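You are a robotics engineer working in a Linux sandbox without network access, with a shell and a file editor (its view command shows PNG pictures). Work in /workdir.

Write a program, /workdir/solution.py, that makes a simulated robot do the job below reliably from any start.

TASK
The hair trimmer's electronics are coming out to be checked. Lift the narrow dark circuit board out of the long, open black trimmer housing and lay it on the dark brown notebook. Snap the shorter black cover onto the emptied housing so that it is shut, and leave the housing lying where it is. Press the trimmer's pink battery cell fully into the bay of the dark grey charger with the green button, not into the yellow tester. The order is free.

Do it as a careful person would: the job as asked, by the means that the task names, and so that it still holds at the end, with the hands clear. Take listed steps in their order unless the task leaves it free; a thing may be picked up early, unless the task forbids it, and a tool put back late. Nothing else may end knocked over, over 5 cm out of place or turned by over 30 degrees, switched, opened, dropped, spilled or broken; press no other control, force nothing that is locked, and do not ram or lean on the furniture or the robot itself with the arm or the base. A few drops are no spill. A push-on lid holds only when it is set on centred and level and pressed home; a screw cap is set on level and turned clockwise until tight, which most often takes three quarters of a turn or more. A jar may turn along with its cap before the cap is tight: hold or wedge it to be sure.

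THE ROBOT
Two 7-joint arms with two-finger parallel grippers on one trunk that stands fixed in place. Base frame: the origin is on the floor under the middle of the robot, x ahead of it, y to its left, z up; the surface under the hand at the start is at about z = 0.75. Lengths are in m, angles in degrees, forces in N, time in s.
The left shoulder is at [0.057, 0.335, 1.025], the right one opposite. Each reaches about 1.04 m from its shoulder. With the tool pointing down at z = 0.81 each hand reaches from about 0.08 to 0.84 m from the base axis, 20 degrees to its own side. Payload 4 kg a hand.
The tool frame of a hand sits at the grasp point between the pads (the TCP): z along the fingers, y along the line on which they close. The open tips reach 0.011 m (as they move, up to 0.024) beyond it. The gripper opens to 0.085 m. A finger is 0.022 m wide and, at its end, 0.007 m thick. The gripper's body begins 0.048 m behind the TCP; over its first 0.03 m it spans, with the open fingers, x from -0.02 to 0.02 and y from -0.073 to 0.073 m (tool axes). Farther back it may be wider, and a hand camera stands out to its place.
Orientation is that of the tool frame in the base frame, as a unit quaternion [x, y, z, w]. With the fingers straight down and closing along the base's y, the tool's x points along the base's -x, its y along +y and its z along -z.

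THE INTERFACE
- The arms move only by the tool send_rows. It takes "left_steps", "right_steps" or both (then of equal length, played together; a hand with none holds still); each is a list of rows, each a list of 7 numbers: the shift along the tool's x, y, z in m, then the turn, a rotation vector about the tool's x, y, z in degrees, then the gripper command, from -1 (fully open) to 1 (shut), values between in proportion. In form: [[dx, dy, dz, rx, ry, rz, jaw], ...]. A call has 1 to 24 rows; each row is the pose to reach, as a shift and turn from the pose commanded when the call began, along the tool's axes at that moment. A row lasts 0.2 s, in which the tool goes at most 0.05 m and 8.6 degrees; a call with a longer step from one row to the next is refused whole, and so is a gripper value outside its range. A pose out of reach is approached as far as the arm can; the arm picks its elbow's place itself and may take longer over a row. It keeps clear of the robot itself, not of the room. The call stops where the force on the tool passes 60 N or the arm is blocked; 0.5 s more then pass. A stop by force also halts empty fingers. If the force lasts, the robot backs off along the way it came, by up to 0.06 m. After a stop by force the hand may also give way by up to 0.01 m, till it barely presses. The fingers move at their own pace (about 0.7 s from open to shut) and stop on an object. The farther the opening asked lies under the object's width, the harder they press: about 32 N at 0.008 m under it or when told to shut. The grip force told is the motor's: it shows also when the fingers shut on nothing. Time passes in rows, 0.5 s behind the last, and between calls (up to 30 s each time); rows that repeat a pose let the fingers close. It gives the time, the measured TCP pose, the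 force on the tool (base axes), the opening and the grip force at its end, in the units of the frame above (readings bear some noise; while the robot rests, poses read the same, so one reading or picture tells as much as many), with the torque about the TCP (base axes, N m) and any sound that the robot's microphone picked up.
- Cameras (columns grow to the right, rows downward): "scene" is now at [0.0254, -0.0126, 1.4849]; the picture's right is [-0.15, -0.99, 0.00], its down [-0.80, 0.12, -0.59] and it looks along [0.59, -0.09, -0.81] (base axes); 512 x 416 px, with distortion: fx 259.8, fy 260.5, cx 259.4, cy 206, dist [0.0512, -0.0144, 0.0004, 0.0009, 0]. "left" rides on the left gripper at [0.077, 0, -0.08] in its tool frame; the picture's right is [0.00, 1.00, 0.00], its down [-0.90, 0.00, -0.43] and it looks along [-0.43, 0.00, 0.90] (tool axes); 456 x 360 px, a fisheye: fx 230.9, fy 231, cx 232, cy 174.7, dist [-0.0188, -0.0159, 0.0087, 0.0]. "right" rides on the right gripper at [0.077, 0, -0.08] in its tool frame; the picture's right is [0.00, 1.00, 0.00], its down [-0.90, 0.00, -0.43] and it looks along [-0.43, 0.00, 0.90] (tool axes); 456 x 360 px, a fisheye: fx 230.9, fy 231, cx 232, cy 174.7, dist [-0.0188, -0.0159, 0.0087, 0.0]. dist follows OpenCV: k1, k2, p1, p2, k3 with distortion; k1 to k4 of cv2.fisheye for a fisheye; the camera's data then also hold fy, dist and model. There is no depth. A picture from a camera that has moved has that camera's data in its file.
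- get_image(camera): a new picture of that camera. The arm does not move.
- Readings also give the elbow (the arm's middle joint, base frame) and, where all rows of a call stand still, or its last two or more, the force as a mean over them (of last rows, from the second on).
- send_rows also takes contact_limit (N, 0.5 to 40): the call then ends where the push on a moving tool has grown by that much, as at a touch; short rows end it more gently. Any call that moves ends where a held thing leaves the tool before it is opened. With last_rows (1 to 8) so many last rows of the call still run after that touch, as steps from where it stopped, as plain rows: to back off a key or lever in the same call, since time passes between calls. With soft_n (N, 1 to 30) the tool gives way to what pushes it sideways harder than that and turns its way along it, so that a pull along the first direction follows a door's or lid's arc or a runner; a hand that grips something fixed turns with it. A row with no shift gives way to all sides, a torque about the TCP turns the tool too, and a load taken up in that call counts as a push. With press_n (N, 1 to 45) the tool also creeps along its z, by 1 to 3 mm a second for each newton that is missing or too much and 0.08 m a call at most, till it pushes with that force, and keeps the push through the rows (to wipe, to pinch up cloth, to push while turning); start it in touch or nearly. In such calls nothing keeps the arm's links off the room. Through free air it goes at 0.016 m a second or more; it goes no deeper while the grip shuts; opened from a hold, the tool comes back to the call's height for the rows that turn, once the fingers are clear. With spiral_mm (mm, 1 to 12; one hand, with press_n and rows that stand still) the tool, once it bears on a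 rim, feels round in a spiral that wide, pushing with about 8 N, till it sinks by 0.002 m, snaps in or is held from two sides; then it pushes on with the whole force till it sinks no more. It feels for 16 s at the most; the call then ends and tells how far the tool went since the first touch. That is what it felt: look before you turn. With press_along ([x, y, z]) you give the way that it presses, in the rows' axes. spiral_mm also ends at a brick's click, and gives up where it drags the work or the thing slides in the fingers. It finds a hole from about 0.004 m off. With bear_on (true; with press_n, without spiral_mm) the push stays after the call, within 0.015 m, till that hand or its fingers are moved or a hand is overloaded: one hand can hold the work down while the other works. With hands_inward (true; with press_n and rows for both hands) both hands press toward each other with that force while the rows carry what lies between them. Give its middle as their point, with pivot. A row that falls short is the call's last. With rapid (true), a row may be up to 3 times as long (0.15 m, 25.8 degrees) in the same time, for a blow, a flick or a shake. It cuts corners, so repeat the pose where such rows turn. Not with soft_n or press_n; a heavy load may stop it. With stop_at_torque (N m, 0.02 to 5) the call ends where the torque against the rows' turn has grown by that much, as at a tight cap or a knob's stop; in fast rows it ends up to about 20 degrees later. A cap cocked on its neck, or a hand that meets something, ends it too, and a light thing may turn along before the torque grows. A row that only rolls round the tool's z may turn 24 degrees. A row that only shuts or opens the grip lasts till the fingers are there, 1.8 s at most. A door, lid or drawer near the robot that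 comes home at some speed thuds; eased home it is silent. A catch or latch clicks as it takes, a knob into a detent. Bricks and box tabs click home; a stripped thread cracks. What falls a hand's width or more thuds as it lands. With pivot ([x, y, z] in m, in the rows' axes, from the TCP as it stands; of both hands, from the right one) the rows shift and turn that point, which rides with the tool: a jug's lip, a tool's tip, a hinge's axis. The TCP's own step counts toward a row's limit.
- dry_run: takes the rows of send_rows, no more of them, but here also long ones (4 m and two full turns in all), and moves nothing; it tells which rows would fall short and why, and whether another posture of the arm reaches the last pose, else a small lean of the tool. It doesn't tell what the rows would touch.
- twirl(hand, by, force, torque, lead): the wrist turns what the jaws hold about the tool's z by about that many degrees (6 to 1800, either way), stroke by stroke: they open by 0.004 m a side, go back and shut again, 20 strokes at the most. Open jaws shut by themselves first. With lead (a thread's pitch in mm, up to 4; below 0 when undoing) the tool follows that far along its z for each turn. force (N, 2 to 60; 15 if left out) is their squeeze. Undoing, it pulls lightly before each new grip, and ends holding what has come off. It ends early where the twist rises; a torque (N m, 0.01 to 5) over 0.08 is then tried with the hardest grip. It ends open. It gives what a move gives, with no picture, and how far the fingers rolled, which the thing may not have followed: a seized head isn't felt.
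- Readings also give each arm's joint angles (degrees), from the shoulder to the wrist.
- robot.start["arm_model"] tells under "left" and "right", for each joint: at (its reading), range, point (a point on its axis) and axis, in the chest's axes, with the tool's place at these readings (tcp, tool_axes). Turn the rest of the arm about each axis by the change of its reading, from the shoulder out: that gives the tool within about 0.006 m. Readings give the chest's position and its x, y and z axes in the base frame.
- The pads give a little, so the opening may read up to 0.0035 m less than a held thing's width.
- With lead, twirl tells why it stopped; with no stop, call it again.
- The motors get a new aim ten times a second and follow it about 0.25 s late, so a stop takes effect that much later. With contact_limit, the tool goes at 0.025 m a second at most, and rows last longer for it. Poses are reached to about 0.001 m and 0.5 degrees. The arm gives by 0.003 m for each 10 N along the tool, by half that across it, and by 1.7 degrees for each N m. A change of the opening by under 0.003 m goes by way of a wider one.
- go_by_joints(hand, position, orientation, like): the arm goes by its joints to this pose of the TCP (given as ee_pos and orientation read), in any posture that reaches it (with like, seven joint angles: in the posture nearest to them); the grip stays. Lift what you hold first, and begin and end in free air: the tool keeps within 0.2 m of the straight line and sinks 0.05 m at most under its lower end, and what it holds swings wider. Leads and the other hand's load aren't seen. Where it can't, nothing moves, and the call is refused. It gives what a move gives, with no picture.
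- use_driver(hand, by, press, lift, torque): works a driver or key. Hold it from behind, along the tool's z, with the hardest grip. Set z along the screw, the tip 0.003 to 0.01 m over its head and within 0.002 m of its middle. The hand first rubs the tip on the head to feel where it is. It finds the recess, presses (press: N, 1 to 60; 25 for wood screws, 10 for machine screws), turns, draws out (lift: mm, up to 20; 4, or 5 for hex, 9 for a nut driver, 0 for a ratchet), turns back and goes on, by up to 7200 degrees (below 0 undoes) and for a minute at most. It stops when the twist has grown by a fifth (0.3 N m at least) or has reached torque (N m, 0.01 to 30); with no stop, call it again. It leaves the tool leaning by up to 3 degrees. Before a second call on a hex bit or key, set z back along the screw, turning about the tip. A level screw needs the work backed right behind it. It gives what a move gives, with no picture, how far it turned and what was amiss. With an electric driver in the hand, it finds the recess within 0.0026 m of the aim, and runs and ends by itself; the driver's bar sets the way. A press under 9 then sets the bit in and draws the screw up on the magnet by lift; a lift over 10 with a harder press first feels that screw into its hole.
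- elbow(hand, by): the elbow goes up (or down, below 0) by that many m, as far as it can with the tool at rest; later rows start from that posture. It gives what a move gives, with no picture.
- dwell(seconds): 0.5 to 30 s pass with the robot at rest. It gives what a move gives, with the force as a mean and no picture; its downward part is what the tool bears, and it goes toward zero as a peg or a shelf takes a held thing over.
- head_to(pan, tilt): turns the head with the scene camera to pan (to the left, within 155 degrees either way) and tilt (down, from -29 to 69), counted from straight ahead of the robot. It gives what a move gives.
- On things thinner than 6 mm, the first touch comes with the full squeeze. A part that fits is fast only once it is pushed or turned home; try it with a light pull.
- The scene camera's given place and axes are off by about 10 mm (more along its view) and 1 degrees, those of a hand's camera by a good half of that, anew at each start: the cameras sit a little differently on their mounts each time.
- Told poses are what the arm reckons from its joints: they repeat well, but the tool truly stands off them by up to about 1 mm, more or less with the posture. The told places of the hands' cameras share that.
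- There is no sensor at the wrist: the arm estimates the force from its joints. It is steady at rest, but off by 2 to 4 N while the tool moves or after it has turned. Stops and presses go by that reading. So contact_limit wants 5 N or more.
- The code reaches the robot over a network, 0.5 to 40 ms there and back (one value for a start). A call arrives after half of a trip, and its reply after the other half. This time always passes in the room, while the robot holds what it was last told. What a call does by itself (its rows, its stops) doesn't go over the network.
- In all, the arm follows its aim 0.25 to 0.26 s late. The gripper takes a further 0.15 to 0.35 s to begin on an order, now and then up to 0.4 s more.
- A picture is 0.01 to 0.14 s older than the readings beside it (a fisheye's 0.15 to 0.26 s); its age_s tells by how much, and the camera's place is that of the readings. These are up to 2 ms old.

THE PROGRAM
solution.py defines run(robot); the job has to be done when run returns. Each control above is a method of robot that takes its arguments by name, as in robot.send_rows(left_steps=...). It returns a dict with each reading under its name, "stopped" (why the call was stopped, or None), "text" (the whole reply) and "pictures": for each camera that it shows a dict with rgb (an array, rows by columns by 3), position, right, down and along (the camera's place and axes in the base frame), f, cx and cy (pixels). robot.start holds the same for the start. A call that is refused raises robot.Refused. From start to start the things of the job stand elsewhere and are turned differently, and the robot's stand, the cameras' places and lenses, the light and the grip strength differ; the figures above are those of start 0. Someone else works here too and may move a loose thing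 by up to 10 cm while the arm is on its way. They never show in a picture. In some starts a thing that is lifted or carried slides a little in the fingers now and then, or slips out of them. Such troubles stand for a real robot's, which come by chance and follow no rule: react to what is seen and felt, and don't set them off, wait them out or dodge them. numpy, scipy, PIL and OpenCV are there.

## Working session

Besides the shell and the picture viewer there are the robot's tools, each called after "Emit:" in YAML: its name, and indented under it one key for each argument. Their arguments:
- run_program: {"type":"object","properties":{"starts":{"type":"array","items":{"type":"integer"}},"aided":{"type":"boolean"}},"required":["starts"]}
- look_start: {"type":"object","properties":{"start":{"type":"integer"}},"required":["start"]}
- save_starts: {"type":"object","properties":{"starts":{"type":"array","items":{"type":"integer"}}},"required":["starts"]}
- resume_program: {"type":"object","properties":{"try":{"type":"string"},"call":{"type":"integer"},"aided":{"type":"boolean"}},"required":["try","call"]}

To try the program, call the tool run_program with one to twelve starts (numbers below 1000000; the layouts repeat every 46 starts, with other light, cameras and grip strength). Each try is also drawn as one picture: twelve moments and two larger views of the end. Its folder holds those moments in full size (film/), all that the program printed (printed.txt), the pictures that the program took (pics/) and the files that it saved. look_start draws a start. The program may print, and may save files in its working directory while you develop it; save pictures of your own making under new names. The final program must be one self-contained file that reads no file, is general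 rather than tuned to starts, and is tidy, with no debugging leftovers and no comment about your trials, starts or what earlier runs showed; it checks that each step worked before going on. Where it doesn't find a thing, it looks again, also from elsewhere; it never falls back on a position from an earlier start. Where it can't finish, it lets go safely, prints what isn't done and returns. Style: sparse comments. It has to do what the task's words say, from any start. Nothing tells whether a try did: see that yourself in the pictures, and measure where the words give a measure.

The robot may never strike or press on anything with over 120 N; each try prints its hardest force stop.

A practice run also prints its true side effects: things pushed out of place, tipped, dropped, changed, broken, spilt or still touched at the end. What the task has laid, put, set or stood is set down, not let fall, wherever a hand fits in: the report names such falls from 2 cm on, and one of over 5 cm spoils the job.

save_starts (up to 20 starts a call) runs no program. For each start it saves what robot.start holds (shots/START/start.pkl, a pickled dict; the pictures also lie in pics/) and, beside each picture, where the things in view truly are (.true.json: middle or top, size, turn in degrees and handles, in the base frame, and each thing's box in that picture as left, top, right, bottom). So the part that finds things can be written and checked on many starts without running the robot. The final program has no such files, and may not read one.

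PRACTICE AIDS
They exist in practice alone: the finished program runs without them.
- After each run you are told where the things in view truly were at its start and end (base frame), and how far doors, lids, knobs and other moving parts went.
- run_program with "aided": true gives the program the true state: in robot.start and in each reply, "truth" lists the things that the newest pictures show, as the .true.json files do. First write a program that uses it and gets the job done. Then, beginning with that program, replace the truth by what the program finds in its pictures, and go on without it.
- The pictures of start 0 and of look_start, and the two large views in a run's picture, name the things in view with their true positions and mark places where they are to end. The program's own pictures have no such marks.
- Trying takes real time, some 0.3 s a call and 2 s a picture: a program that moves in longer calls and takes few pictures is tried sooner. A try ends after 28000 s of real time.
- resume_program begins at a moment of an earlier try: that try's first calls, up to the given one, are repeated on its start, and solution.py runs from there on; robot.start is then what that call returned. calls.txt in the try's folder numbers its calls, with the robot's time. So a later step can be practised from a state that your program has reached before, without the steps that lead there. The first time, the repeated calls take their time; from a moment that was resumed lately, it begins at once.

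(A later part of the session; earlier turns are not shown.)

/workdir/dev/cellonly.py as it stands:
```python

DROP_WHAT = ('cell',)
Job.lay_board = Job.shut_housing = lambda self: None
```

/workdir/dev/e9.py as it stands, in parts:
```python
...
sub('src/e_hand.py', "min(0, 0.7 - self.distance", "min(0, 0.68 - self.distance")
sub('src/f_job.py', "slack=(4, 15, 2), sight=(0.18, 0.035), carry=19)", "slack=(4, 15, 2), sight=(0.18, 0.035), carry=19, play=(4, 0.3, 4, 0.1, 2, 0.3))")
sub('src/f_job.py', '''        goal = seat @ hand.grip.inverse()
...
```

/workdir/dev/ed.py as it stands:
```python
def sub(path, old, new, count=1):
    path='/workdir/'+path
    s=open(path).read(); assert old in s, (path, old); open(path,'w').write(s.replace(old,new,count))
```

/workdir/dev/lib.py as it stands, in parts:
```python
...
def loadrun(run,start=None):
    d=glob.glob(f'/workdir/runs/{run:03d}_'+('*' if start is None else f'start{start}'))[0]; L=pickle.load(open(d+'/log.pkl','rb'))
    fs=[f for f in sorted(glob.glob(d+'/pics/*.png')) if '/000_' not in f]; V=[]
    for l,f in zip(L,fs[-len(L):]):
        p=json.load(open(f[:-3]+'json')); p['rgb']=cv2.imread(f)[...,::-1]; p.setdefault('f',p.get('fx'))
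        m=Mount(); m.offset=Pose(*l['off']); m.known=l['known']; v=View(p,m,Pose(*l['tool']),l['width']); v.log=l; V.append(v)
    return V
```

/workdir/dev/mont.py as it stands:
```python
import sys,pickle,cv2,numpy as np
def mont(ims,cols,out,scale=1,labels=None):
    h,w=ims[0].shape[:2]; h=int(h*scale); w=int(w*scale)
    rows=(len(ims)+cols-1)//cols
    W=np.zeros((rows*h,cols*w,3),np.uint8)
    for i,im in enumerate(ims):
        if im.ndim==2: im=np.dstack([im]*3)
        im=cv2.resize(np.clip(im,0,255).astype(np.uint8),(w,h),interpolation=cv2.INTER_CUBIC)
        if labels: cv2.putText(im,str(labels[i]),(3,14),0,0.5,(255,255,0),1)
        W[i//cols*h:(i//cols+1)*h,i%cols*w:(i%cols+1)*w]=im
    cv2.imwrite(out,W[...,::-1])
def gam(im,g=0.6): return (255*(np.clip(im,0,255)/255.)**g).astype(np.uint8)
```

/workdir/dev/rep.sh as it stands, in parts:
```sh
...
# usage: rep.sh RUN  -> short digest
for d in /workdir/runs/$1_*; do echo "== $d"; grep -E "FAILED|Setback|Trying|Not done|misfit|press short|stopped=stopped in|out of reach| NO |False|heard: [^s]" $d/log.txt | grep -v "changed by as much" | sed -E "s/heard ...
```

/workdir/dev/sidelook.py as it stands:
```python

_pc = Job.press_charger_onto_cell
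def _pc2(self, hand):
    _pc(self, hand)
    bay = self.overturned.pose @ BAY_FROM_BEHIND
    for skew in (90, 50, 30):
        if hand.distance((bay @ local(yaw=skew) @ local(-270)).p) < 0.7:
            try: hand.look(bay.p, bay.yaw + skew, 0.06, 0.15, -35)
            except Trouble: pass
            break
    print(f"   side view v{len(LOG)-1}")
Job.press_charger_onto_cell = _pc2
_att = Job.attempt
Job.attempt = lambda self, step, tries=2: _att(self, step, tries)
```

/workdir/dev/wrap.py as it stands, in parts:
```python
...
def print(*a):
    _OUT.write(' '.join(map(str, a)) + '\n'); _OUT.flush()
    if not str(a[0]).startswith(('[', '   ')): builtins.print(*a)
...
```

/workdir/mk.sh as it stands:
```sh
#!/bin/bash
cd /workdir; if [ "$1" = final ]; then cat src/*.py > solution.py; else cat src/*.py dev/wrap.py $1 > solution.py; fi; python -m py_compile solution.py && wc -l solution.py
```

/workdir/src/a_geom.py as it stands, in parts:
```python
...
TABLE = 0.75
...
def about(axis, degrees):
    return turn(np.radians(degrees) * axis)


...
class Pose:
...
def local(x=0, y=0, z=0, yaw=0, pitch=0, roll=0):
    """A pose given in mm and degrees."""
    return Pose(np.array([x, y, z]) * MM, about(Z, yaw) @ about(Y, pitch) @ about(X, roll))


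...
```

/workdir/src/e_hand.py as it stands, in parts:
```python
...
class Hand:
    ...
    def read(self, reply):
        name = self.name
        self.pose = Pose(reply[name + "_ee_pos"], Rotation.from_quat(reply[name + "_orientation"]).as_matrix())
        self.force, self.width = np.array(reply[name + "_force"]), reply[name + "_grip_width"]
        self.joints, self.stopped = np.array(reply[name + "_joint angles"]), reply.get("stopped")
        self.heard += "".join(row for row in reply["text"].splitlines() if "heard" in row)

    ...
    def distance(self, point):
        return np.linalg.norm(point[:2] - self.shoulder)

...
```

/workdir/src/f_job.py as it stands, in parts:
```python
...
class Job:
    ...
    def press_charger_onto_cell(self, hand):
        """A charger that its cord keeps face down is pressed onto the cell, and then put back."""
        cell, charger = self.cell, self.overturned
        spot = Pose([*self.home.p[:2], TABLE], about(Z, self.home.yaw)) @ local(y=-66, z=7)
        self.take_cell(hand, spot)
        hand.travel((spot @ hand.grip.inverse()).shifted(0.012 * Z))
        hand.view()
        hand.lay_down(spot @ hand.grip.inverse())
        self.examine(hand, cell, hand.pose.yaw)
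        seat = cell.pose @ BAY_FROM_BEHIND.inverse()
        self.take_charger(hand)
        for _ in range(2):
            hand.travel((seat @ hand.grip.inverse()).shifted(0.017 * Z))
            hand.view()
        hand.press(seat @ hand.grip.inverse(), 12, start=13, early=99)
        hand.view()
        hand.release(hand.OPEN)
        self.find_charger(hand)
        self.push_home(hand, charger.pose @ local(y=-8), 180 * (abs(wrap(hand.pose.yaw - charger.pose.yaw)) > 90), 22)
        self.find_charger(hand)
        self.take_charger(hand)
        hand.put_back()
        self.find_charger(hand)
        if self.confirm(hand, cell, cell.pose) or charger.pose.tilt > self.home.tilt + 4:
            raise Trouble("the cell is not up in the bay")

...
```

```bash
cd /workdir; for s in 57 11 5; do echo == $s; sed -E "s/; the commanded pose[^[]*//; s/stopped=stopped in row [0-9]+ \(left hand\): the force on the tool changed by as much as was asked/TOUCH/; s/left hand out of reach, approached as far as the arm can: //" runs/044_start$s/log.txt | cut -c1-240 | tail -n +5; done
```

```text
== 57
[57 v13] confirm charger False from (672.4 81.2 772.9) y-89.9 t5.9 ->  [0.47, 0.36, 0.34]
[61 v14] confirm overturned charger True from (657.5 282.2 784.9) y172.4 t14.5 -> (660.8 282.0 784.1) y172.4 t14.8 [0.93, 0.93, 0.0]
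[69 v16]    settle overturned charger (661.1 282.1 783.7) y172.3 t14.8 m[0.95, 0.95] sh0.14
[73 v17] confirm cell True from (258.8 137.6 759.9) y10.5 t0.0 -> (258.0 136.6 760.3) y10.6 t0.1 [1.0, 1.0, 0.49]
[85 v19]    settle cell (258.8 136.5 759.0) y10.3 t0.3 m[1.0, 1.0] sh0.28
[90 v20]    settle cell (258.8 136.4 758.9) y-169.5 t0.5 m[1.0, 1.0, 1.0] sh0.37
[94 v20] pick cell w0.0139 j [28.0, 27.0, -21.0, 137.0, 30.0, 20.0, 94.0]
[100 v21]    grip cell (1.6 0.3 20.6) r[-0.2, 0.5, -179.8] m0.94 w0.0139
[101 v21]    left TOUCH[] at (651.7 217.0 779.7) y172.1 t0.4 j [18.0, 55.0, 15.0, 70.0, -14.0, 57.0, 6.0]
[103 v21] lay_down goal (650.7 217.1 777.6) y172.1 t0.3
[116 v23]    settle cell (653.4 222.1 758.6) y-7.9 t0.2 m[1.0, 1.0] sh0.19
[121 v24] still_there overturned charger NO (661.8 284.5 783.6) y-7.0 t14.9 m0.74
[121 v24] pick FAILED the overturned charger has been moved
Setback: the overturned charger has been moved.
[122 v24]    park right range [[-46.0, 2.0, -48.0, 75.0, 1.0, 74.0, 141.0], [-10.0, 33.0, -37.0, 105.0, 24.0, 84.0, 146.0]]
[122 v24] unwind left [-0.7, 52.5, 6.2, 69.7, -22.6, 60.9, 24.1]
[127 v25] confirm overturned charger True from (661.1 282.1 783.7) y-7.7 t14.8 -> (661.4 284.2 783.2) y-6.8 t14.6 [0.96, 0.95, 0.95]
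[135 v27]    settle overturned charger (662.0 284.4 783.5) y-7.0 t15.0 m[0.84, 0.95] sh0.40
[139 v28] confirm cell True from (653.4 222.1 758.6) y-7.9 t0.2 -> (653.1 222.0 759.1) y172.2 t0.1 [1.0, 1.0, 1.0]
[150 v30]    settle cell (653.6 222.0 758.6) y172.4 t0.2 m[0.98, 1.0] sh0.22
[155 v31]    settle cell (653.7 222.0 758.7) y-7.7 t0.1 m[0.98, 1.0, 0.9] sh0.33
[159 v31] pick cell w0.0136 j [18.0, 54.0, 17.0, 69.0, -16.0, 59.0, 8.0]
[162 v32]    grip cell (-0.0 0.1 19.8) r[-0.4, -0.2, 180.0] m0.90 w0.0136
[163 v32]    left TOUCH[] at (651.6 216.7 778.4) y172.3 t0.1 j [19.0, 55.0, 17.0, 70.0, -16.0, 56.0, 8.0]
[165 v32] lay_down goal (652.2 216.8 776.8) y172.3 t0.3
[178 v34]    settle cell (651.5 216.7 758.6) y-7.5 t0.1 m[1.0, 1.0] sh0.28
[187 v35] pick overturned charger w0.076 j [0.0, 54.0, 8.0, 70.0, -25.0, 60.0, 24.0]
[191 v36]    grip overturned charger (-0.7 0.1 -0.0) r[-0.4, -0.4, 179.8] m0.93 w0.076
[194 v37]    grip overturned charger (-0.7 0.0 0.0) r[-0.5, -0.4, 179.8] m0.93 w0.076
[213 v37] press short -2.6 heard ''  801.3:-4 800.2:-5 798.2:-3 797.5:-1 797.3:2 797.1:5 797.0:6 789.3:-4 789.0:-3 788.7:-1 787.4:-1 787.3:2 787.3:5 787.2:6 787.2:8 787.2:10 787.1:11
[215 v38]    grip overturned charger (-0.4 0.3 -0.1) r[-0.3, -0.4, 179.8] m0.95 w0.076
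[222 v39] confirm overturned charger True from (654.2 233.4 787.5) y-7.4 t0.3 -> (657.3 236.3 782.7) y159.9 t15.3 [0.93, 0.93, 0.93]
[230 v41]    settle overturned charger (657.6 236.3 782.1) y159.8 t15.5 m[0.98, 0.93] sh0.33
[251 v41] press short -0.2 heard ''  813.7:0 812.5:0 810.4:-0 809.5:0 807.6:-0 807.6:2 807.5:5 807.5:6 807.5:8 807.4:10 807.4:11 807.4:14 807.4:16 807.4:18 807.3:20 807.3:22
[256 v42] confirm overturned charger True from (657.6 236.3 782.1) y-20.2 t15.5 -> (657.6 235.8 782.7) y159.8 t15.1 [0.93, 0.93, 0.92]
[264 v44]    settle overturned charger (657.9 235.8 782.1) y159.6 t15.3 m[0.98, 0.97] sh0.29
[268 v45]    settle overturned charger (657.9 236.0 782.1) y-20.3 t15.7 m[0.98, 0.97, 0.78] sh0.40
[272 v45] pick overturned charger w0.076 j [-10.0, 60.0, -25.0, 62.0, 7.0, 64.0, 13.0]
[276 v45]    left TOUCH[] at (661.4 281.9 783.3) y172.4 t14.5 j [-13.0, 57.0, -22.0, 70.0, 4.0, 55.0, 6.0]
[278 v45] lay_down goal (661.1 282.0 783.5) y172.3 t14.8
[283 v46] confirm overturned charger True from (661.7 281.9 783.4) y-7.8 t14.5 -> (661.0 281.0 783.1) y-0.6 t12.1 [0.99, 0.98, 0.98]
[291 v48]    settle overturned charger (661.3 280.7 783.9) y-0.8 t12.1 m[0.95, 0.96] sh0.35
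[295 v49] confirm cell False from (651.5 216.7 758.6) y-7.5 t0.1 ->  [0.76, 0.76, 0.0]
   side view v50
[302 v50]    park left range [[-36.0, -1.0, -66.0, 22.0, -26.0, 15.0, -94.0], [76.0, 68.0, 30.0, 138.0, 45.0, 114.0, 176.0]]
[303 v50]    park right range [[-46.0, 2.0, -48.0, 75.0, 1.0, 74.0, 141.0], [-10.0, 33.0, -37.0, 105.0, 24.0, 84.0, 146.0]]
Not done: the cover is not on the housing.
== 11
[58 v13] confirm overturned charger True from (664.8 271.7 783.3) y-6.3 t5.0 -> (660.0 281.9 782.9) y172.1 t14.8 [0.98, 0.98, 0.0]
[66 v15]    settle overturned charger (659.8 282.1 782.4) y171.9 t14.8 m[0.94, 0.99] sh0.19
[70 v16] confirm cell True from (259.4 137.3 758.4) y10.7 t0.0 -> (256.4 135.9 759.1) y10.0 t0.2 [1.0, 1.0, 0.45]
[82 v18]    settle cell (257.3 136.3 758.3) y10.2 t0.4 m[1.0, 1.0] sh0.47
[87 v19]    settle cell (257.2 136.0 758.3) y-169.8 t0.7 m[1.0, 1.0, 1.0] sh0.72
[91 v19] pick cell w0.0141 j [34.0, 26.0, -14.0, 137.0, 22.0, 18.0, 102.0]
[97 v20]    grip cell (0.3 -0.0 21.1) r[-0.7, 0.1, -179.9] m1.00 w0.0137
[98 v20]    left TOUCH[] at (650.3 217.1 779.7) y171.7 t0.3 j [22.0, 56.0, 24.0, 71.0, -23.0, 58.0, 12.0]
[100 v20] lay_down goal (650.4 216.7 778.1) y171.8 t0.4
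[113 v22]    settle cell (649.5 216.8 757.9) y-8.8 t0.3 m[1.0, 1.0] sh0.52
[118 v23]    settle overturned charger (659.9 282.6 782.2) y-8.0 t14.8 m[0.95, 0.99, 0.71] sh0.99
[122 v23] pick overturned charger w0.076 j [4.0, 54.0, 15.0, 70.0, -31.0, 62.0, 29.0]
[126 v24]    grip overturned charger (-0.8 0.1 -0.2) r[4.1, -0.1, 179.7] m0.93 w0.076
[129 v25]    grip overturned charger (-0.9 0.2 0.0) r[3.9, -0.1, 179.7] m0.91 w0.076
[146 v25] press short -2.4 heard ''  802.0:-3 799.7:-3 799.1:-3 796.9:-4 796.6:-2 796.4:1 792.4:-2 791.3:-3 790.7:-1 789.9:-0 787.7:-0 786.8:-0 786.6:3 786.6:5 786.6:8 786.5:9
[148 v26]    grip overturned charger (-0.7 0.1 0.1) r[3.9, -0.1, 179.6] m0.85 w0.076
[155 v27] confirm overturned charger True from (651.8 233.5 786.6) y-8.7 t0.1 -> (654.7 236.6 781.1) y159.8 t15.1 [0.97, 0.97, 0.97]
[163 v29]    settle overturned charger (654.9 236.7 780.9) y159.7 t15.4 m[0.98, 0.93] sh0.08
[183 v29] press short 1.0 heard ''  813.1:0 811.0:0 809.8:0 808.7:0 807.6:2 807.6:4 807.6:5 807.5:8 807.5:9 807.5:12 807.5:14 807.5:16 807.4:19 807.4:21 807.4:24
[188 v30] confirm overturned charger True from (654.9 236.7 780.9) y-20.3 t15.4 -> (655.3 235.3 781.2) y159.3 t15.4 [0.95, 0.95, 0.94]
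[196 v32]    settle overturned charger (655.2 235.3 781.1) y159.2 t15.4 m[0.98, 0.96] sh0.06
[200 v33]    settle overturned charger (655.2 235.5 781.1) y-20.8 t15.6 m[0.98, 0.97, 0.76] sh0.44
[204 v33] pick overturned charger w0.076 j [-10.0, 60.0, -25.0, 62.0, 7.0, 65.0, 12.0]
[208 v33]    left TOUCH[] at (659.8 281.7 782.6) y172.0 t14.5 j [-14.0, 58.0, -22.0, 70.0, 5.0, 55.0, 6.0]
[210 v33] lay_down goal (659.8 282.0 782.1) y171.9 t14.8
[215 v34] confirm overturned charger True from (660.4 281.5 782.2) y-8.3 t14.6 -> (659.5 280.6 782.9) y-1.9 t11.7 [0.94, 0.94, 0.94]
[223 v36]    settle overturned charger (659.7 280.4 782.8) y-2.0 t12.4 m[0.97, 0.98] sh0.11
[227 v37] confirm cell False from (649.5 216.8 757.9) y-8.8 t0.3 ->  [0.74, 0.74, 0.0]
   side view v38
[234 v38]    park left range [[-36.0, -1.0, -60.0, 27.0, -32.0, 14.0, -88.0], [80.0, 68.0, 39.0, 138.0, 46.0, 112.0, 176.0]]
[235 v38]    park right range [[-45.0, 2.0, -47.0, 74.0, 1.0, 74.0, 143.0], [-8.0, 31.0, -35.0, 104.0, 22.0, 84.0, 146.0]]
Not done: the cover is not on the housing.
== 5
[57 v13] confirm overturned charger True from (782.0 454.3 782.9) y38.8 t16.1 -> (778.3 449.8 785.5) y38.5 t15.7 [0.98, 0.98, 0.69]
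[58 v13]    left stopped=None ['row 14 (row 14: joint 4 at its end (1 is at the shoulder); short by 0.002 m and 6.0 degrees)'] at (766.2 448.7 901.5) y125.8 t6.2 j [-7.0, 74.0, 17.0, 2.0, -10.0, 103.0, 63.0]
[66 v15]    settle overturned charger (777.9 449.8 785.2) y38.4 t17.0 m[0.91, 0.98] sh0.34
[70 v16] confirm cell True from (497.0 109.7 759.4) y18.0 t0.0 -> (496.2 109.9 759.3) y18.1 t0.1 [1.0, 1.0, 0.46]
[82 v18]    settle cell (496.7 109.9 758.0) y18.1 t0.4 m[1.0, 1.0] sh0.28
[88 v19]    settle cell (496.8 109.8 758.0) y18.2 t0.3 m[1.0, 1.0, 1.0] sh0.41
[92 v19] pick cell w0.014 j [62.0, 56.0, 63.0, 98.0, -56.0, 63.0, 1.0]
[95 v19]    left stopped=None ['row 1 (row 1: joint 4 at its end (1 is at the shoulder); short by 0.021 m and 1.0 degrees)'] at (788.2 372.5 819.0) y-143.3 t0.4 j [-2.0, 80.0, 61.0, 3.0, -60.0, 98.0, -32.0]
[96 v19]    left stopped=None ['row 1 (row 1: joint 4 at its end (1 is at the shoulder); short by 0.017 m and 1.0 degrees)'] at (789.5 375.1 818.8) y-143.3 t0.5 j [-2.0, 81.0, 61.0, 2.0, -60.0, 98.0, -33.0]
[97 v19]    left stopped=None ['row 1 (row 1: joint 4 at its end (1 is at the shoulder); short by 0.016 m and 1.0 degrees)'] at (791.0 376.3 818.7) y-143.0 t0.8 j [-2.0, 81.0, 61.0, 2.0, -60.0, 98.0, -33.0]
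Setback: the left hand does not get there.
[100 v19]    left TOUCH[] at (496.9 110.9 778.4) y-161.8 t0.4 j [61.0, 57.0, 60.0, 99.0, -57.0, 60.0, 2.0]
[102 v19] lay_down goal (496.7 109.8 778.6) y-161.8 t0.3
[103 v19]    park right range [[-31.0, 1.0, -35.0, 66.0, 0.0, 74.0, 141.0], [6.0, 35.0, -21.0, 105.0, 19.0, 86.0, 146.0]]
[103 v19] unwind left [62.0, 54.0, 61.7, 98.0, -53.6, 62.2, -0.8]
[109 v20] confirm overturned charger True from (777.9 449.8 785.2) y38.4 t17.0 -> (778.8 450.2 785.2) y38.8 t15.3 [0.99, 0.99, 0.99]
[110 v20]    left stopped=None ['row 13 (row 13: joint 4 at its end (1 is at the shoulder); short by 0.002 m and 3.0 degrees)'] at (765.3 445.9 902.5) y125.0 t5.2 j [-6.0, 74.0, 43.0, 2.0, -37.0, 104.0, 64.0]
[118 v22]    settle overturned charger (778.0 449.5 785.3) y38.5 t16.7 m[0.95, 0.99] sh0.34
[122 v23] confirm cell True from (497.0 110.9 758.0) y18.2 t0.3 -> (496.4 110.6 759.0) y18.5 t0.1 [1.0, 1.0, 1.0]
[134 v25]    settle cell (496.6 110.4 758.3) y18.6 t0.5 m[1.0, 1.0] sh0.27
[140 v26]    settle cell (496.7 110.5 758.3) y18.7 t0.4 m[1.0, 1.0, 1.0] sh0.35
[144 v26] pick cell w0.0137 j [63.0, 57.0, 65.0, 99.0, -58.0, 64.0, 2.0]
[147 v26]    left stopped=None ['row 1 (row 1: joint 4 at its end (1 is at the shoulder); short by 0.021 m and 1.0 degrees)'] at (788.5 371.2 818.4) y-143.3 t0.4 j [-2.0, 81.0, 68.0, 2.0, -68.0, 98.0, -33.0]
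[148 v26]    left stopped=None ['row 1 (row 1: joint 4 at its end (1 is at the shoulder); short by 0.011 m and 1.0 degrees)'] at (789.6 373.2 818.3) y-143.3 t0.5 j [-2.0, 81.0, 68.0, 2.0, -68.0, 98.0, -33.0]
[149 v26]    left stopped=None ['row 1 (row 1: joint 4 at its end (1 is at the shoulder); short by 0.017 m and 1.0 degrees)'] at (790.5 375.6 818.0) y-142.9 t0.8 j [-2.0, 81.0, 68.0, 2.0, -68.0, 98.0, -33.0]
Setback: the left hand does not get there.
[152 v26]    left TOUCH[] at (496.7 111.2 778.9) y-161.4 t0.4 j [64.0, 63.0, 69.0, 99.0, -64.0, 67.0, 6.0]
[154 v26] lay_down goal (496.6 110.4 778.8) y-161.3 t0.4
[157 v26]    park left range [[-20.0, -3.0, -51.0, 2.0, -68.0, 18.0, -87.0], [74.0, 81.0, 84.0, 128.0, 36.0, 104.0, 164.0]]
[158 v26]    park right range [[-31.0, 1.0, -35.0, 66.0, 0.0, 74.0, 141.0], [6.0, 35.0, -21.0, 105.0, 19.0, 86.0, 146.0]]
Not done: the cell is not in the charger; the cover is not on the housing.
```

```bash
cd /workdir/dev; python - <<'E'
from lib import *
A=loadrun(44,57); B=loadrun(44,11)
mont([gam(v.rgb,0.6) for v in (A[39],A[49],A[50],B[27],B[37],B[38])],3,'a.png',1,['57 v39','57 v49','57 v50','11 v27','11 v37','11 v38'])
E
```

```text
(no output)
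```

View /workdir/dev/a.png

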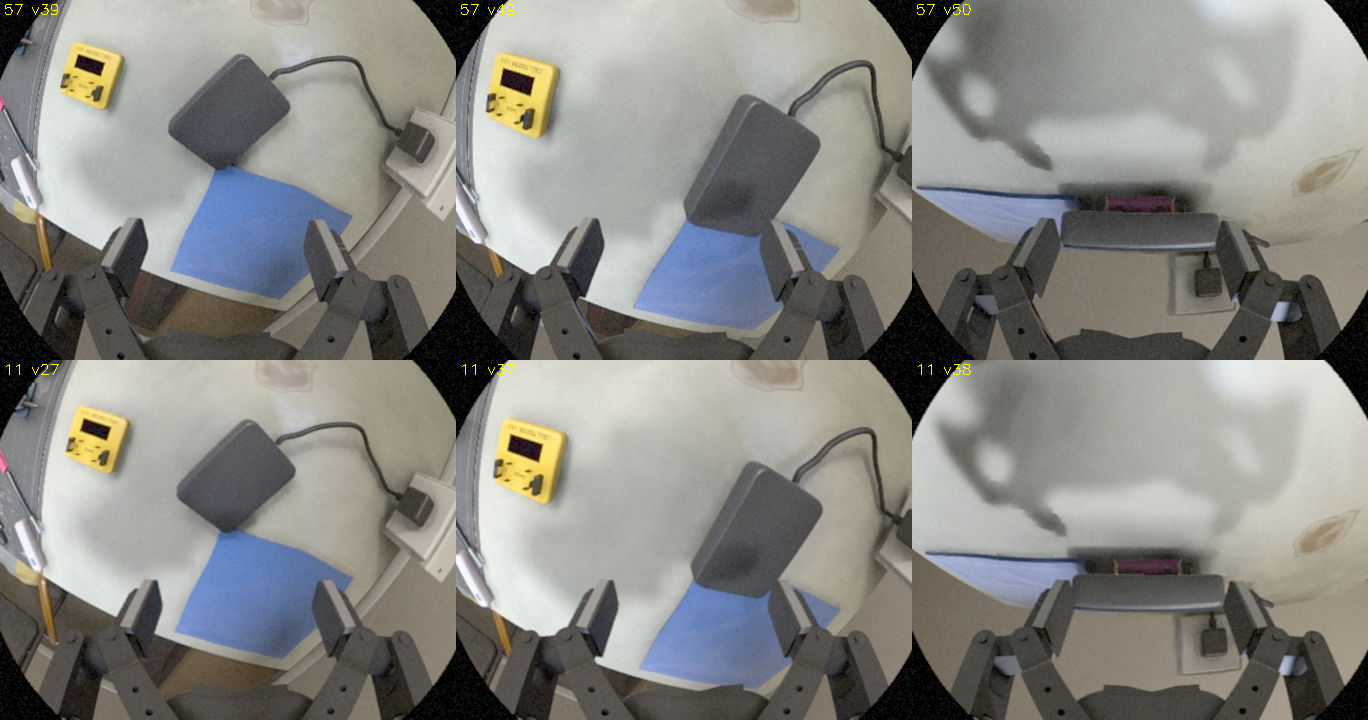

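```bash
cd /workdir/dev; python - <<'E'
from ed import sub
sub('src/f_job.py','''        spot = Pose([*self.home.p[:2], TABLE], about(Z, self.home.yaw)) @ local(y=-66, z=7)
''','''        ground = Pose([*self.home.p[:2], TABLE], about(Z, self.home.yaw))
        spot = min((ground @ local(x, -72, 7) for x in (0, -35, 35, -70, 70)),
                   key=lambda pose: max(hand.distance(pose.p), 0.71))
''')
E
cd ..; ./mk.sh "dev/cellonly.py dev/sidelook.py"; cd dev; python - <<'E'
from lib import *
import json
W=loadrun(39,1005)
print(open('/workdir/runs/039_start1005/log.txt').read()[:1800])
for s in (39,):
    for t in json.load(open(f'/workdir/shots/{s}/pics/000_left.true.json')).get('things',[]) if isinstance(json.load(open(f'/workdir/shots/{s}/pics/000_left.true.json')),dict) else json.load(open(f'/workdir/shots/{s}/pics/000_left.true.json')):
        if 'charger' in str(t) or 'socket' in str(t): print(t)
mont([gam(v.rgb,0.6) for v in W[8:14]],3,'a.png',1.1,[f'v{i}' for i in range(8,14)])
E
ls /workdir/runs | grep -E "start(39|85|131)$"
```

```text
1220 solution.py
[4 v-1]    park right range [[17.0, -2.0, 4.0, 73.0, -2.0, 74.0, 134.0], [50.0, 21.0, 26.0, 106.0, 1.0, 86.0, 146.0]]
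[4 v-1] unwind left [6.3, 27.4, 43.3, 75.8, -18.6, 83.8, -144.4]
[12 v1] confirm housing True from (365.3 53.7 750.1) y90.1 t0.0 -> (368.2 53.2 743.6) y89.9 t0.0 [0.99, 0.73, 0.66]
[40 v7] calibrate left (-2.7 2.4 -4.9) r[-0.7, 0.3, -0.0] housing (370.1 51.5 750.2) y90.6 t0.0 m[0.9, 0.72, 0.78, 0.97, 0.93, 0.9] sh0.66 sw-0.16
[60 v13] confirm charger False from (673.9 180.2 772.4) y-86.5 t9.4 ->  [0.4, 0.28, 0.24]
Setback: the charger is not to be seen.
[61 v13]    park right range [[17.0, -2.0, 4.0, 73.0, -2.0, 74.0, 134.0], [50.0, 21.0, 26.0, 106.0, 1.0, 86.0, 146.0]]
[61 v13] unwind left [-3.6, 67.7, -66.9, 39.6, 58.4, 93.6, 126.6]
[82 v19] confirm charger False from (673.9 180.2 772.4) y-86.5 t9.4 ->  [0.46, 0.38, 0.22]
Setback: the charger is not to be seen.
[83 v19]    park right range [[16.0, -2.0, 4.0, 73.0, -2.0, 74.0, 134.0], [50.0, 21.0, 26.0, 106.0, 1.0, 86.0, 146.0]]
[83 v19] unwind left [-4.0, 69.2, -72.0, 39.4, 63.2, 95.3, 125.7]
[103 v25] confirm charger False from (672.8 180.4 773.8) y-86.5 t9.2 ->  [0.38, 0.34, 0.33]
Setback: the charger is not to be seen.
[104 v25]    park right range [[16.0, -2.0, 4.0, 73.0, -2.0, 74.0, 134.0], [50.0, 21.0, 26.0, 106.0, 1.0, 86.0, 146.0]]
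[104 v25] unwind left [-4.2, 69.7, -74.0, 39.7, 65.1, 96.0, 125.2]
[124 v31] confirm charger False from (672.8 180.4 773.8) y-86.5 t9.2 ->  [0.36, 0.33, 0.32]
Setback: the charger is not to be seen.
[125 v31]    park right range [[16.0, -2.0, 4.0, 73.0, -2.0, 74.0, 134.0], [50.0, 21.0, 26.0, 106.0, 1.0, 86.0, 146.0]]
[125 v31] unwind left [-4.4, 70.1, -75.4, 39.7, 66.3, 96.5, 125.1]
[145 v37] confirm charger False from (672.8 180.4 773.8) y-86.5 t9.2 ->  [0.39, 0.33,
{'name': 'cell charger bay', 'top': [0.701, 0.457, 0.794], 'size': [0.046, 0.016], 'yaw': 49.0}
{'name': 'cell charger plug', 'centre': [0.575, 0.527, 0.806], 'size': [0.036, 0.04, 0.043], 'yaw': 0.0, 'tilt': 90, 'foot_top_z': [0.786, 0.826], 'box': [254, 245, 273, 275]}
{'name': 'cell charger cord', 'centre': [0.586, 0.457, 0.785], 'corners': [[0.56, 0.446, 0.795], [0.6, 0.419, 0.804], [0.65, 0.431, 0.787], [0.574, 0.517, 0.762]], 'top_z': 0.813, 'box': [202, 239, 262, 281]}
029_start39
031_start39
032_start39
```

View /workdir/dev/a.png

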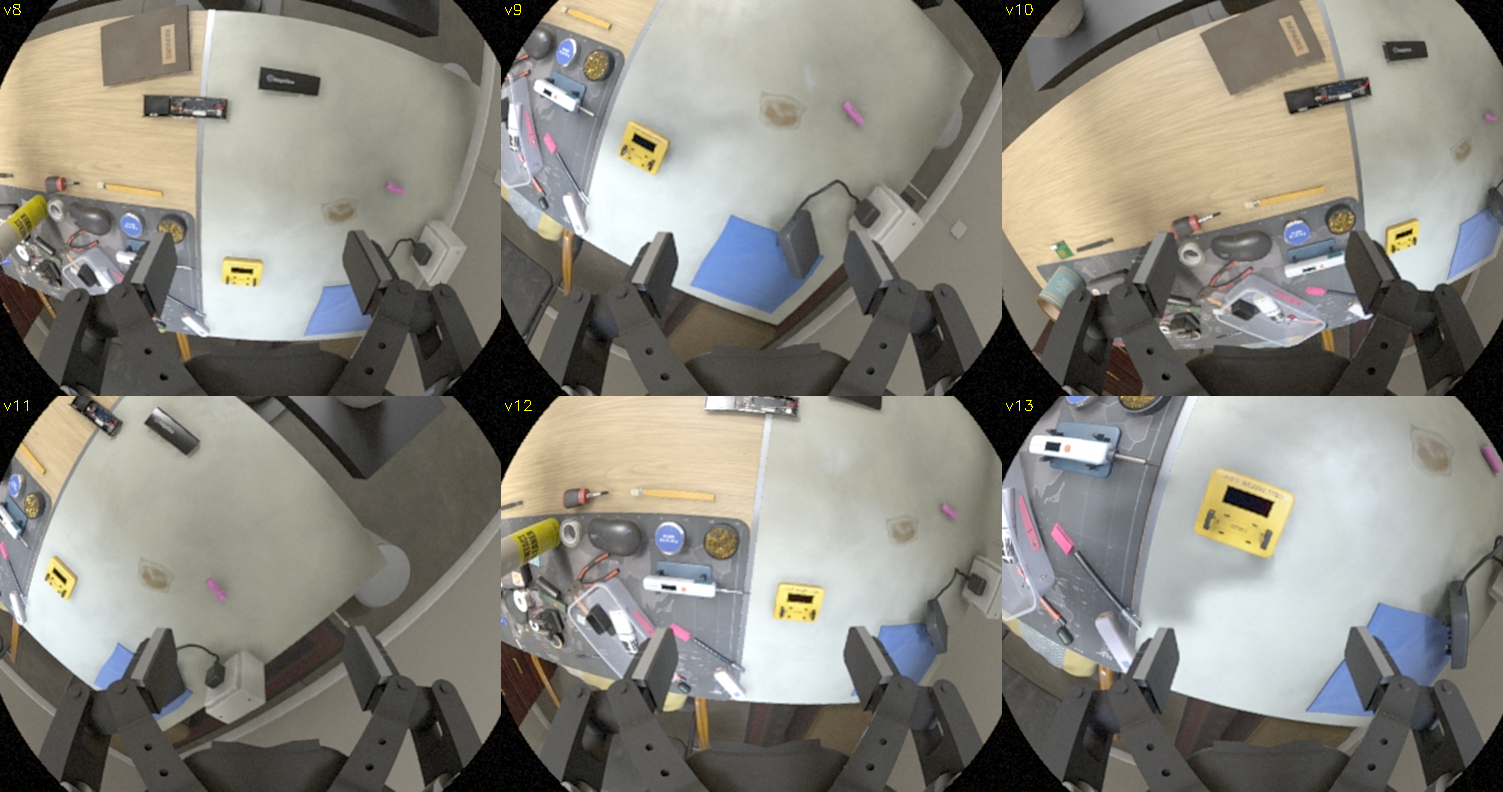

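Emit:
run_program:
  starts: [5,51,97]

```text
start 5: the program ran to its end; ended at 406 s after 261 calls; force stops 0; side effects: charger was pushed out of place; picture: runs/045_start5/film.png
truly, at the start (base frame, m): circuit board middle [0.42, 0.022, 0.76], turned 90.0 degrees; dark notebook middle [0.415, -0.405, 0.755], turned 151.0 degrees; trimmer housing middle [0.42, 0.001, 0.757], turned 90.0 degrees; battery cell middle [0.497, 0.11, 0.757], turned 18.0 degrees; cell charger bay top [0.793, 0.433, 0.767], turned 39.0 degrees; flux brush middle [0.568, -0.103, 0.754], turned -92.0 degrees; flux tin lid middle [0.634, -0.098, 0.768], turned 90.0 degrees; flux tin middle [0.634, -0.098, 0.761], turned 90.0 degrees; computer mouse middle [0.635, -0.2, 0.772], turned 174.0 degrees; contact cleaner nozzle middle [0.634, -0.366, 0.964], slid to -0.0 (shut 0.0, open 0.003); brass wool pot middle [0.634, -0.018, 0.766], turned 90.0 degrees; trimmer cover middle [0.37, 0.151, 0.758], turned 90.0 degrees; cordless soldering iron middle [0.704, -0.05, 0.784], turned 90.0 degrees; stubby screwdriver middle [0.568, -0.26, 0.766], turned 95.0 degrees; trimmer power button middle [0.369, 0.122, 0.761], slid to -0.0 (shut 0.0, open 0.001); circuit board spring contact middle [0.417, 0.003, 0.759], slid to -0.0006 (shut -0.001, open 0.002)
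truly, at the end (base frame, m): circuit board middle [0.42, 0.022, 0.76], turned 90.0 degrees; dark notebook middle [0.415, -0.405, 0.755], turned 151.0 degrees; trimmer housing middle [0.42, 0.001, 0.757], turned 90.0 degrees; cell charger bay top [0.782, 0.363, 0.767], turned 28.0 degrees; contact cleaner nozzle middle [0.634, -0.366, 0.964], slid to -0.0 (shut 0.0, open 0.003); notebook cover middle [0.415, -0.405, 0.761], turned to -0.0 degrees (shut 0.0, open 178.0); contact cleaner can middle [0.634, -0.358, 0.853], turned 90.0 degrees; trimmer cover middle [0.37, 0.151, 0.758], turned 90.0 degrees; cell charger plug middle [0.625, 0.477, 0.806], turned 0.0 degrees; stubby screwdriver middle [0.568, -0.26, 0.766], turned 95.0 degrees; trimmer power button middle [0.369, 0.122, 0.761], slid to -0.0 (shut 0.0, open 0.001); stiff cleaning brush middle [0.572, -0.532, 0.754], turned 93.0 degrees; cell charger cord middle [0.651, 0.396, 0.773]; clear tape roll middle [0.632, -0.298, 0.762], turned 90.0 degrees; computer mouse middle [0.635, -0.2, 0.772], turned 174.0 degrees; thermal pad blister pack middle [0.67, -0.435, 0.756], turned 78.0 degrees
truly, parts that move: contact cleaner nozzle slides from 0 (shut) to 3 (open) mm: -0 at the start, -0 to -0 on the way, -0 at the end; trimmer power button slides from 0 (shut) to 1 (open) mm: -0 at the start, -0 to -0 on the way, -0 at the end; circuit board spring contact slides from -1 (shut) to 2 (open) mm: -0.6 at the start, -0.6 to -0.6 on the way, -0.6 at the end; notebook cover turns from 0 (shut) to 178 (open) degrees: -0 at the start, -0 to -0 on the way, -0 at the end; motor spring clip slides from -1 (shut) to 1 (open) mm: -0.6 at the start, -0.6 to -0.6 on the way, -0.6 at the end; soldering iron button slides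 from 0 (shut) to 1 (open) mm: -0 at the start, -0 to -0 on the way, -0 at the end; circuit board button slides from 0 (shut) to 0 (open) mm: -0 at the start, -0 to -0 on the way, -0 at the end; cell tester spring contact slides from -1 (shut) to 2 (open) mm: -0.6 at the start, -0.6 to -0.6 on the way, -0.6 at the end
Setback: the overturned charger slipped out of the fingers.
Setback: the cell is not to be seen.
Not done: the cell is not in the charger; the cover is not on the housing.

start 51: the program ran to its end; ended at 638 s after 417 calls; force stops 0; side effects: none; picture: runs/045_start51/film.png
truly, at the start (base frame, m): circuit board middle [0.42, 0.022, 0.76], turned 90.0 degrees; dark notebook middle [0.415, -0.405, 0.755], turned 151.0 degrees; trimmer housing middle [0.42, 0.001, 0.757], turned 90.0 degrees; battery cell middle [0.497, 0.11, 0.757], turned 18.0 degrees; cell charger bay top [0.793, 0.433, 0.767], turned 39.0 degrees; flux brush middle [0.568, -0.103, 0.754], turned -92.0 degrees; flux tin lid middle [0.634, -0.098, 0.768], turned 90.0 degrees; contact cleaner nozzle middle [0.634, -0.366, 0.964], slid to -0.0 (shut 0.0, open 0.003); flux tin middle [0.634, -0.098, 0.761], turned 90.0 degrees; computer mouse middle [0.635, -0.2, 0.772], turned 174.0 degrees; stubby screwdriver middle [0.568, -0.26, 0.766], turned 95.0 degrees; brass wool pot middle [0.634, -0.018, 0.766], turned 90.0 degrees; trimmer cover middle [0.37, 0.151, 0.758], turned 90.0 degrees; cordless soldering iron middle [0.704, -0.05, 0.784], turned 90.0 degrees; contact cleaner can middle [0.634, -0.358, 0.853], turned 90.0 degrees; soldering iron stand middle [0.704, -0.078, 0.77], turned 90.0 degrees
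truly, at the end (base frame, m): circuit board middle [0.42, 0.022, 0.76], turned 90.0 degrees; dark notebook middle [0.415, -0.405, 0.755], turned 151.0 degrees; trimmer housing middle [0.42, 0.001, 0.757], turned 90.0 degrees; cell charger bay top [0.794, 0.432, 0.767], turned 50.0 degrees; contact cleaner nozzle middle [0.634, -0.366, 0.964], slid to -0.0 (shut 0.0, open 0.003); notebook cover middle [0.415, -0.405, 0.761], turned to -0.0 degrees (shut 0.0, open 178.0); contact cleaner can middle [0.634, -0.358, 0.853], turned 90.0 degrees; trimmer cover middle [0.37, 0.151, 0.758], turned 90.0 degrees; cell charger plug middle [0.625, 0.477, 0.806], turned 0.0 degrees; stubby screwdriver middle [0.568, -0.26, 0.766], turned 95.0 degrees; trimmer power button middle [0.369, 0.122, 0.761], slid to -0.0 (shut 0.0, open 0.001); stiff cleaning brush middle [0.572, -0.532, 0.754], turned 93.0 degrees; clear tape roll middle [0.632, -0.298, 0.762], turned 90.0 degrees; cell charger cord middle [0.665, 0.409, 0.775]; computer mouse middle [0.635, -0.2, 0.772], turned 174.0 degrees; thermal pad blister pack middle [0.67, -0.435, 0.756], turned 78.0 degrees
truly, parts that move: contact cleaner nozzle slides from 0 (shut) to 3 (open) mm: -0 at the start, -0 to -0 on the way, -0 at the end; notebook cover turns from 0 (shut) to 178 (open) degrees: -0 at the start, -0 to -0 on the way, -0 at the end; motor spring clip slides from -1 (shut) to 1 (open) mm: -0.6 at the start, -0.6 to -0.6 on the way, -0.6 at the end; trimmer power button slides from 0 (shut) to 1 (open) mm: -0 at the start, -0 to -0 on the way, -0 at the end; circuit board spring contact slides from -1 (shut) to 2 (open) mm: -0.6 at the start, -0.6 to -0.6 on the way, -0.6 at the end; circuit board button slides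 from 0 (shut) to 0 (open) mm: -0 at the start, -0 to -0 on the way, -0 at the end; cell tester spring contact slides from -1 (shut) to 2 (open) mm: -0.6 at the start, -0.6 to -0.6 on the way, -0.6 at the end; power bank button slides from 0 (shut) to 1 (open) mm: -0 at the start, -0 to -0 on the way, -0 at the end
Setback: the cell is not up in the bay.
Not done: the cover is not on the housing.

start 97: the program ran to its end; ended at 377 s after 241 calls; force stops 0; side effects: none; picture: runs/045_start97/film.png
truly, at the start (base frame, m): circuit board middle [0.42, 0.022, 0.76], turned 90.0 degrees; dark notebook middle [0.415, -0.405, 0.755], turned 151.0 degrees; trimmer housing middle [0.42, 0.001, 0.757], turned 90.0 degrees; battery cell middle [0.497, 0.11, 0.757], turned 18.0 degrees; cell charger bay top [0.793, 0.433, 0.767], turned 39.0 degrees; contact cleaner nozzle middle [0.634, -0.366, 0.964], slid to -0.0 (shut 0.0, open 0.003); flux brush middle [0.568, -0.103, 0.754], turned -92.0 degrees; flux tin lid middle [0.634, -0.098, 0.768], turned 90.0 degrees; computer mouse middle [0.635, -0.2, 0.772], turned 174.0 degrees; flux tin middle [0.634, -0.098, 0.761], turned 90.0 degrees; stubby screwdriver middle [0.568, -0.26, 0.766], turned 95.0 degrees; contact cleaner can middle [0.634, -0.358, 0.853], turned 90.0 degrees; brass wool pot middle [0.634, -0.018, 0.766], turned 90.0 degrees; cordless soldering iron middle [0.704, -0.05, 0.784], turned 90.0 degrees; clear tape roll middle [0.632, -0.298, 0.762], turned 90.0 degrees; trimmer cover middle [0.37, 0.151, 0.758], turned 90.0 degrees
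truly, at the end (base frame, m): circuit board middle [0.42, 0.022, 0.76], turned 90.0 degrees; dark notebook middle [0.415, -0.405, 0.755], turned 151.0 degrees; trimmer housing middle [0.42, 0.001, 0.757], turned 90.0 degrees; cell charger bay top [0.794, 0.435, 0.767], turned 52.0 degrees; contact cleaner nozzle middle [0.634, -0.366, 0.964], slid to -0.0 (shut 0.0, open 0.003); notebook cover middle [0.415, -0.405, 0.761], turned to -0.0 degrees (shut 0.0, open 178.0); contact cleaner can middle [0.634, -0.358, 0.853], turned 90.0 degrees; trimmer cover middle [0.37, 0.151, 0.758], turned 90.0 degrees; cell charger plug middle [0.625, 0.477, 0.806], turned 0.0 degrees; stubby screwdriver middle [0.568, -0.26, 0.766], turned 95.0 degrees; trimmer power button middle [0.368, 0.122, 0.761], slid to -0.0 (shut 0.0, open 0.001); stiff cleaning brush middle [0.572, -0.532, 0.754], turned 93.0 degrees; clear tape roll middle [0.632, -0.298, 0.762], turned 90.0 degrees; cell charger cord middle [0.666, 0.41, 0.773]; computer mouse middle [0.635, -0.2, 0.772], turned 174.0 degrees; thermal pad blister pack middle [0.67, -0.435, 0.756], turned 78.0 degrees
truly, parts that move: contact cleaner nozzle slides from 0 (shut) to 3 (open) mm: -0 at the start, -0 to -0 on the way, -0 at the end; trimmer power button slides from 0 (shut) to 1 (open) mm: -0 at the start, -0 to -0 on the way, -0 at the end; notebook cover turns from 0 (shut) to 178 (open) degrees: -0 at the start, -0 to -0 on the way, -0 at the end; motor spring clip slides from -1 (shut) to 1 (open) mm: -0.6 at the start, -0.6 to -0.6 on the way, -0.6 at the end; soldering iron button slides from 0 (shut) to 1 (open) mm: -0 at the start, -0 to -0 on the way, -0 at the end; circuit board spring contact slides from -1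 (shut) to 2 (open) mm: -0.6 at the start, -0.6 to -0.6 on the way, -0.6 at the end; circuit board button slides from 0 (shut) to 0 (open) mm: -0 at the start, -0 to -0 on the way, -0 at the end; cell tester spring contact slides from -1 (shut) to 2 (open) mm: -0.6 at the start, -0.6 to -0.6 on the way, -0.6 at the end
Not done: the cover is not on the housing.
```

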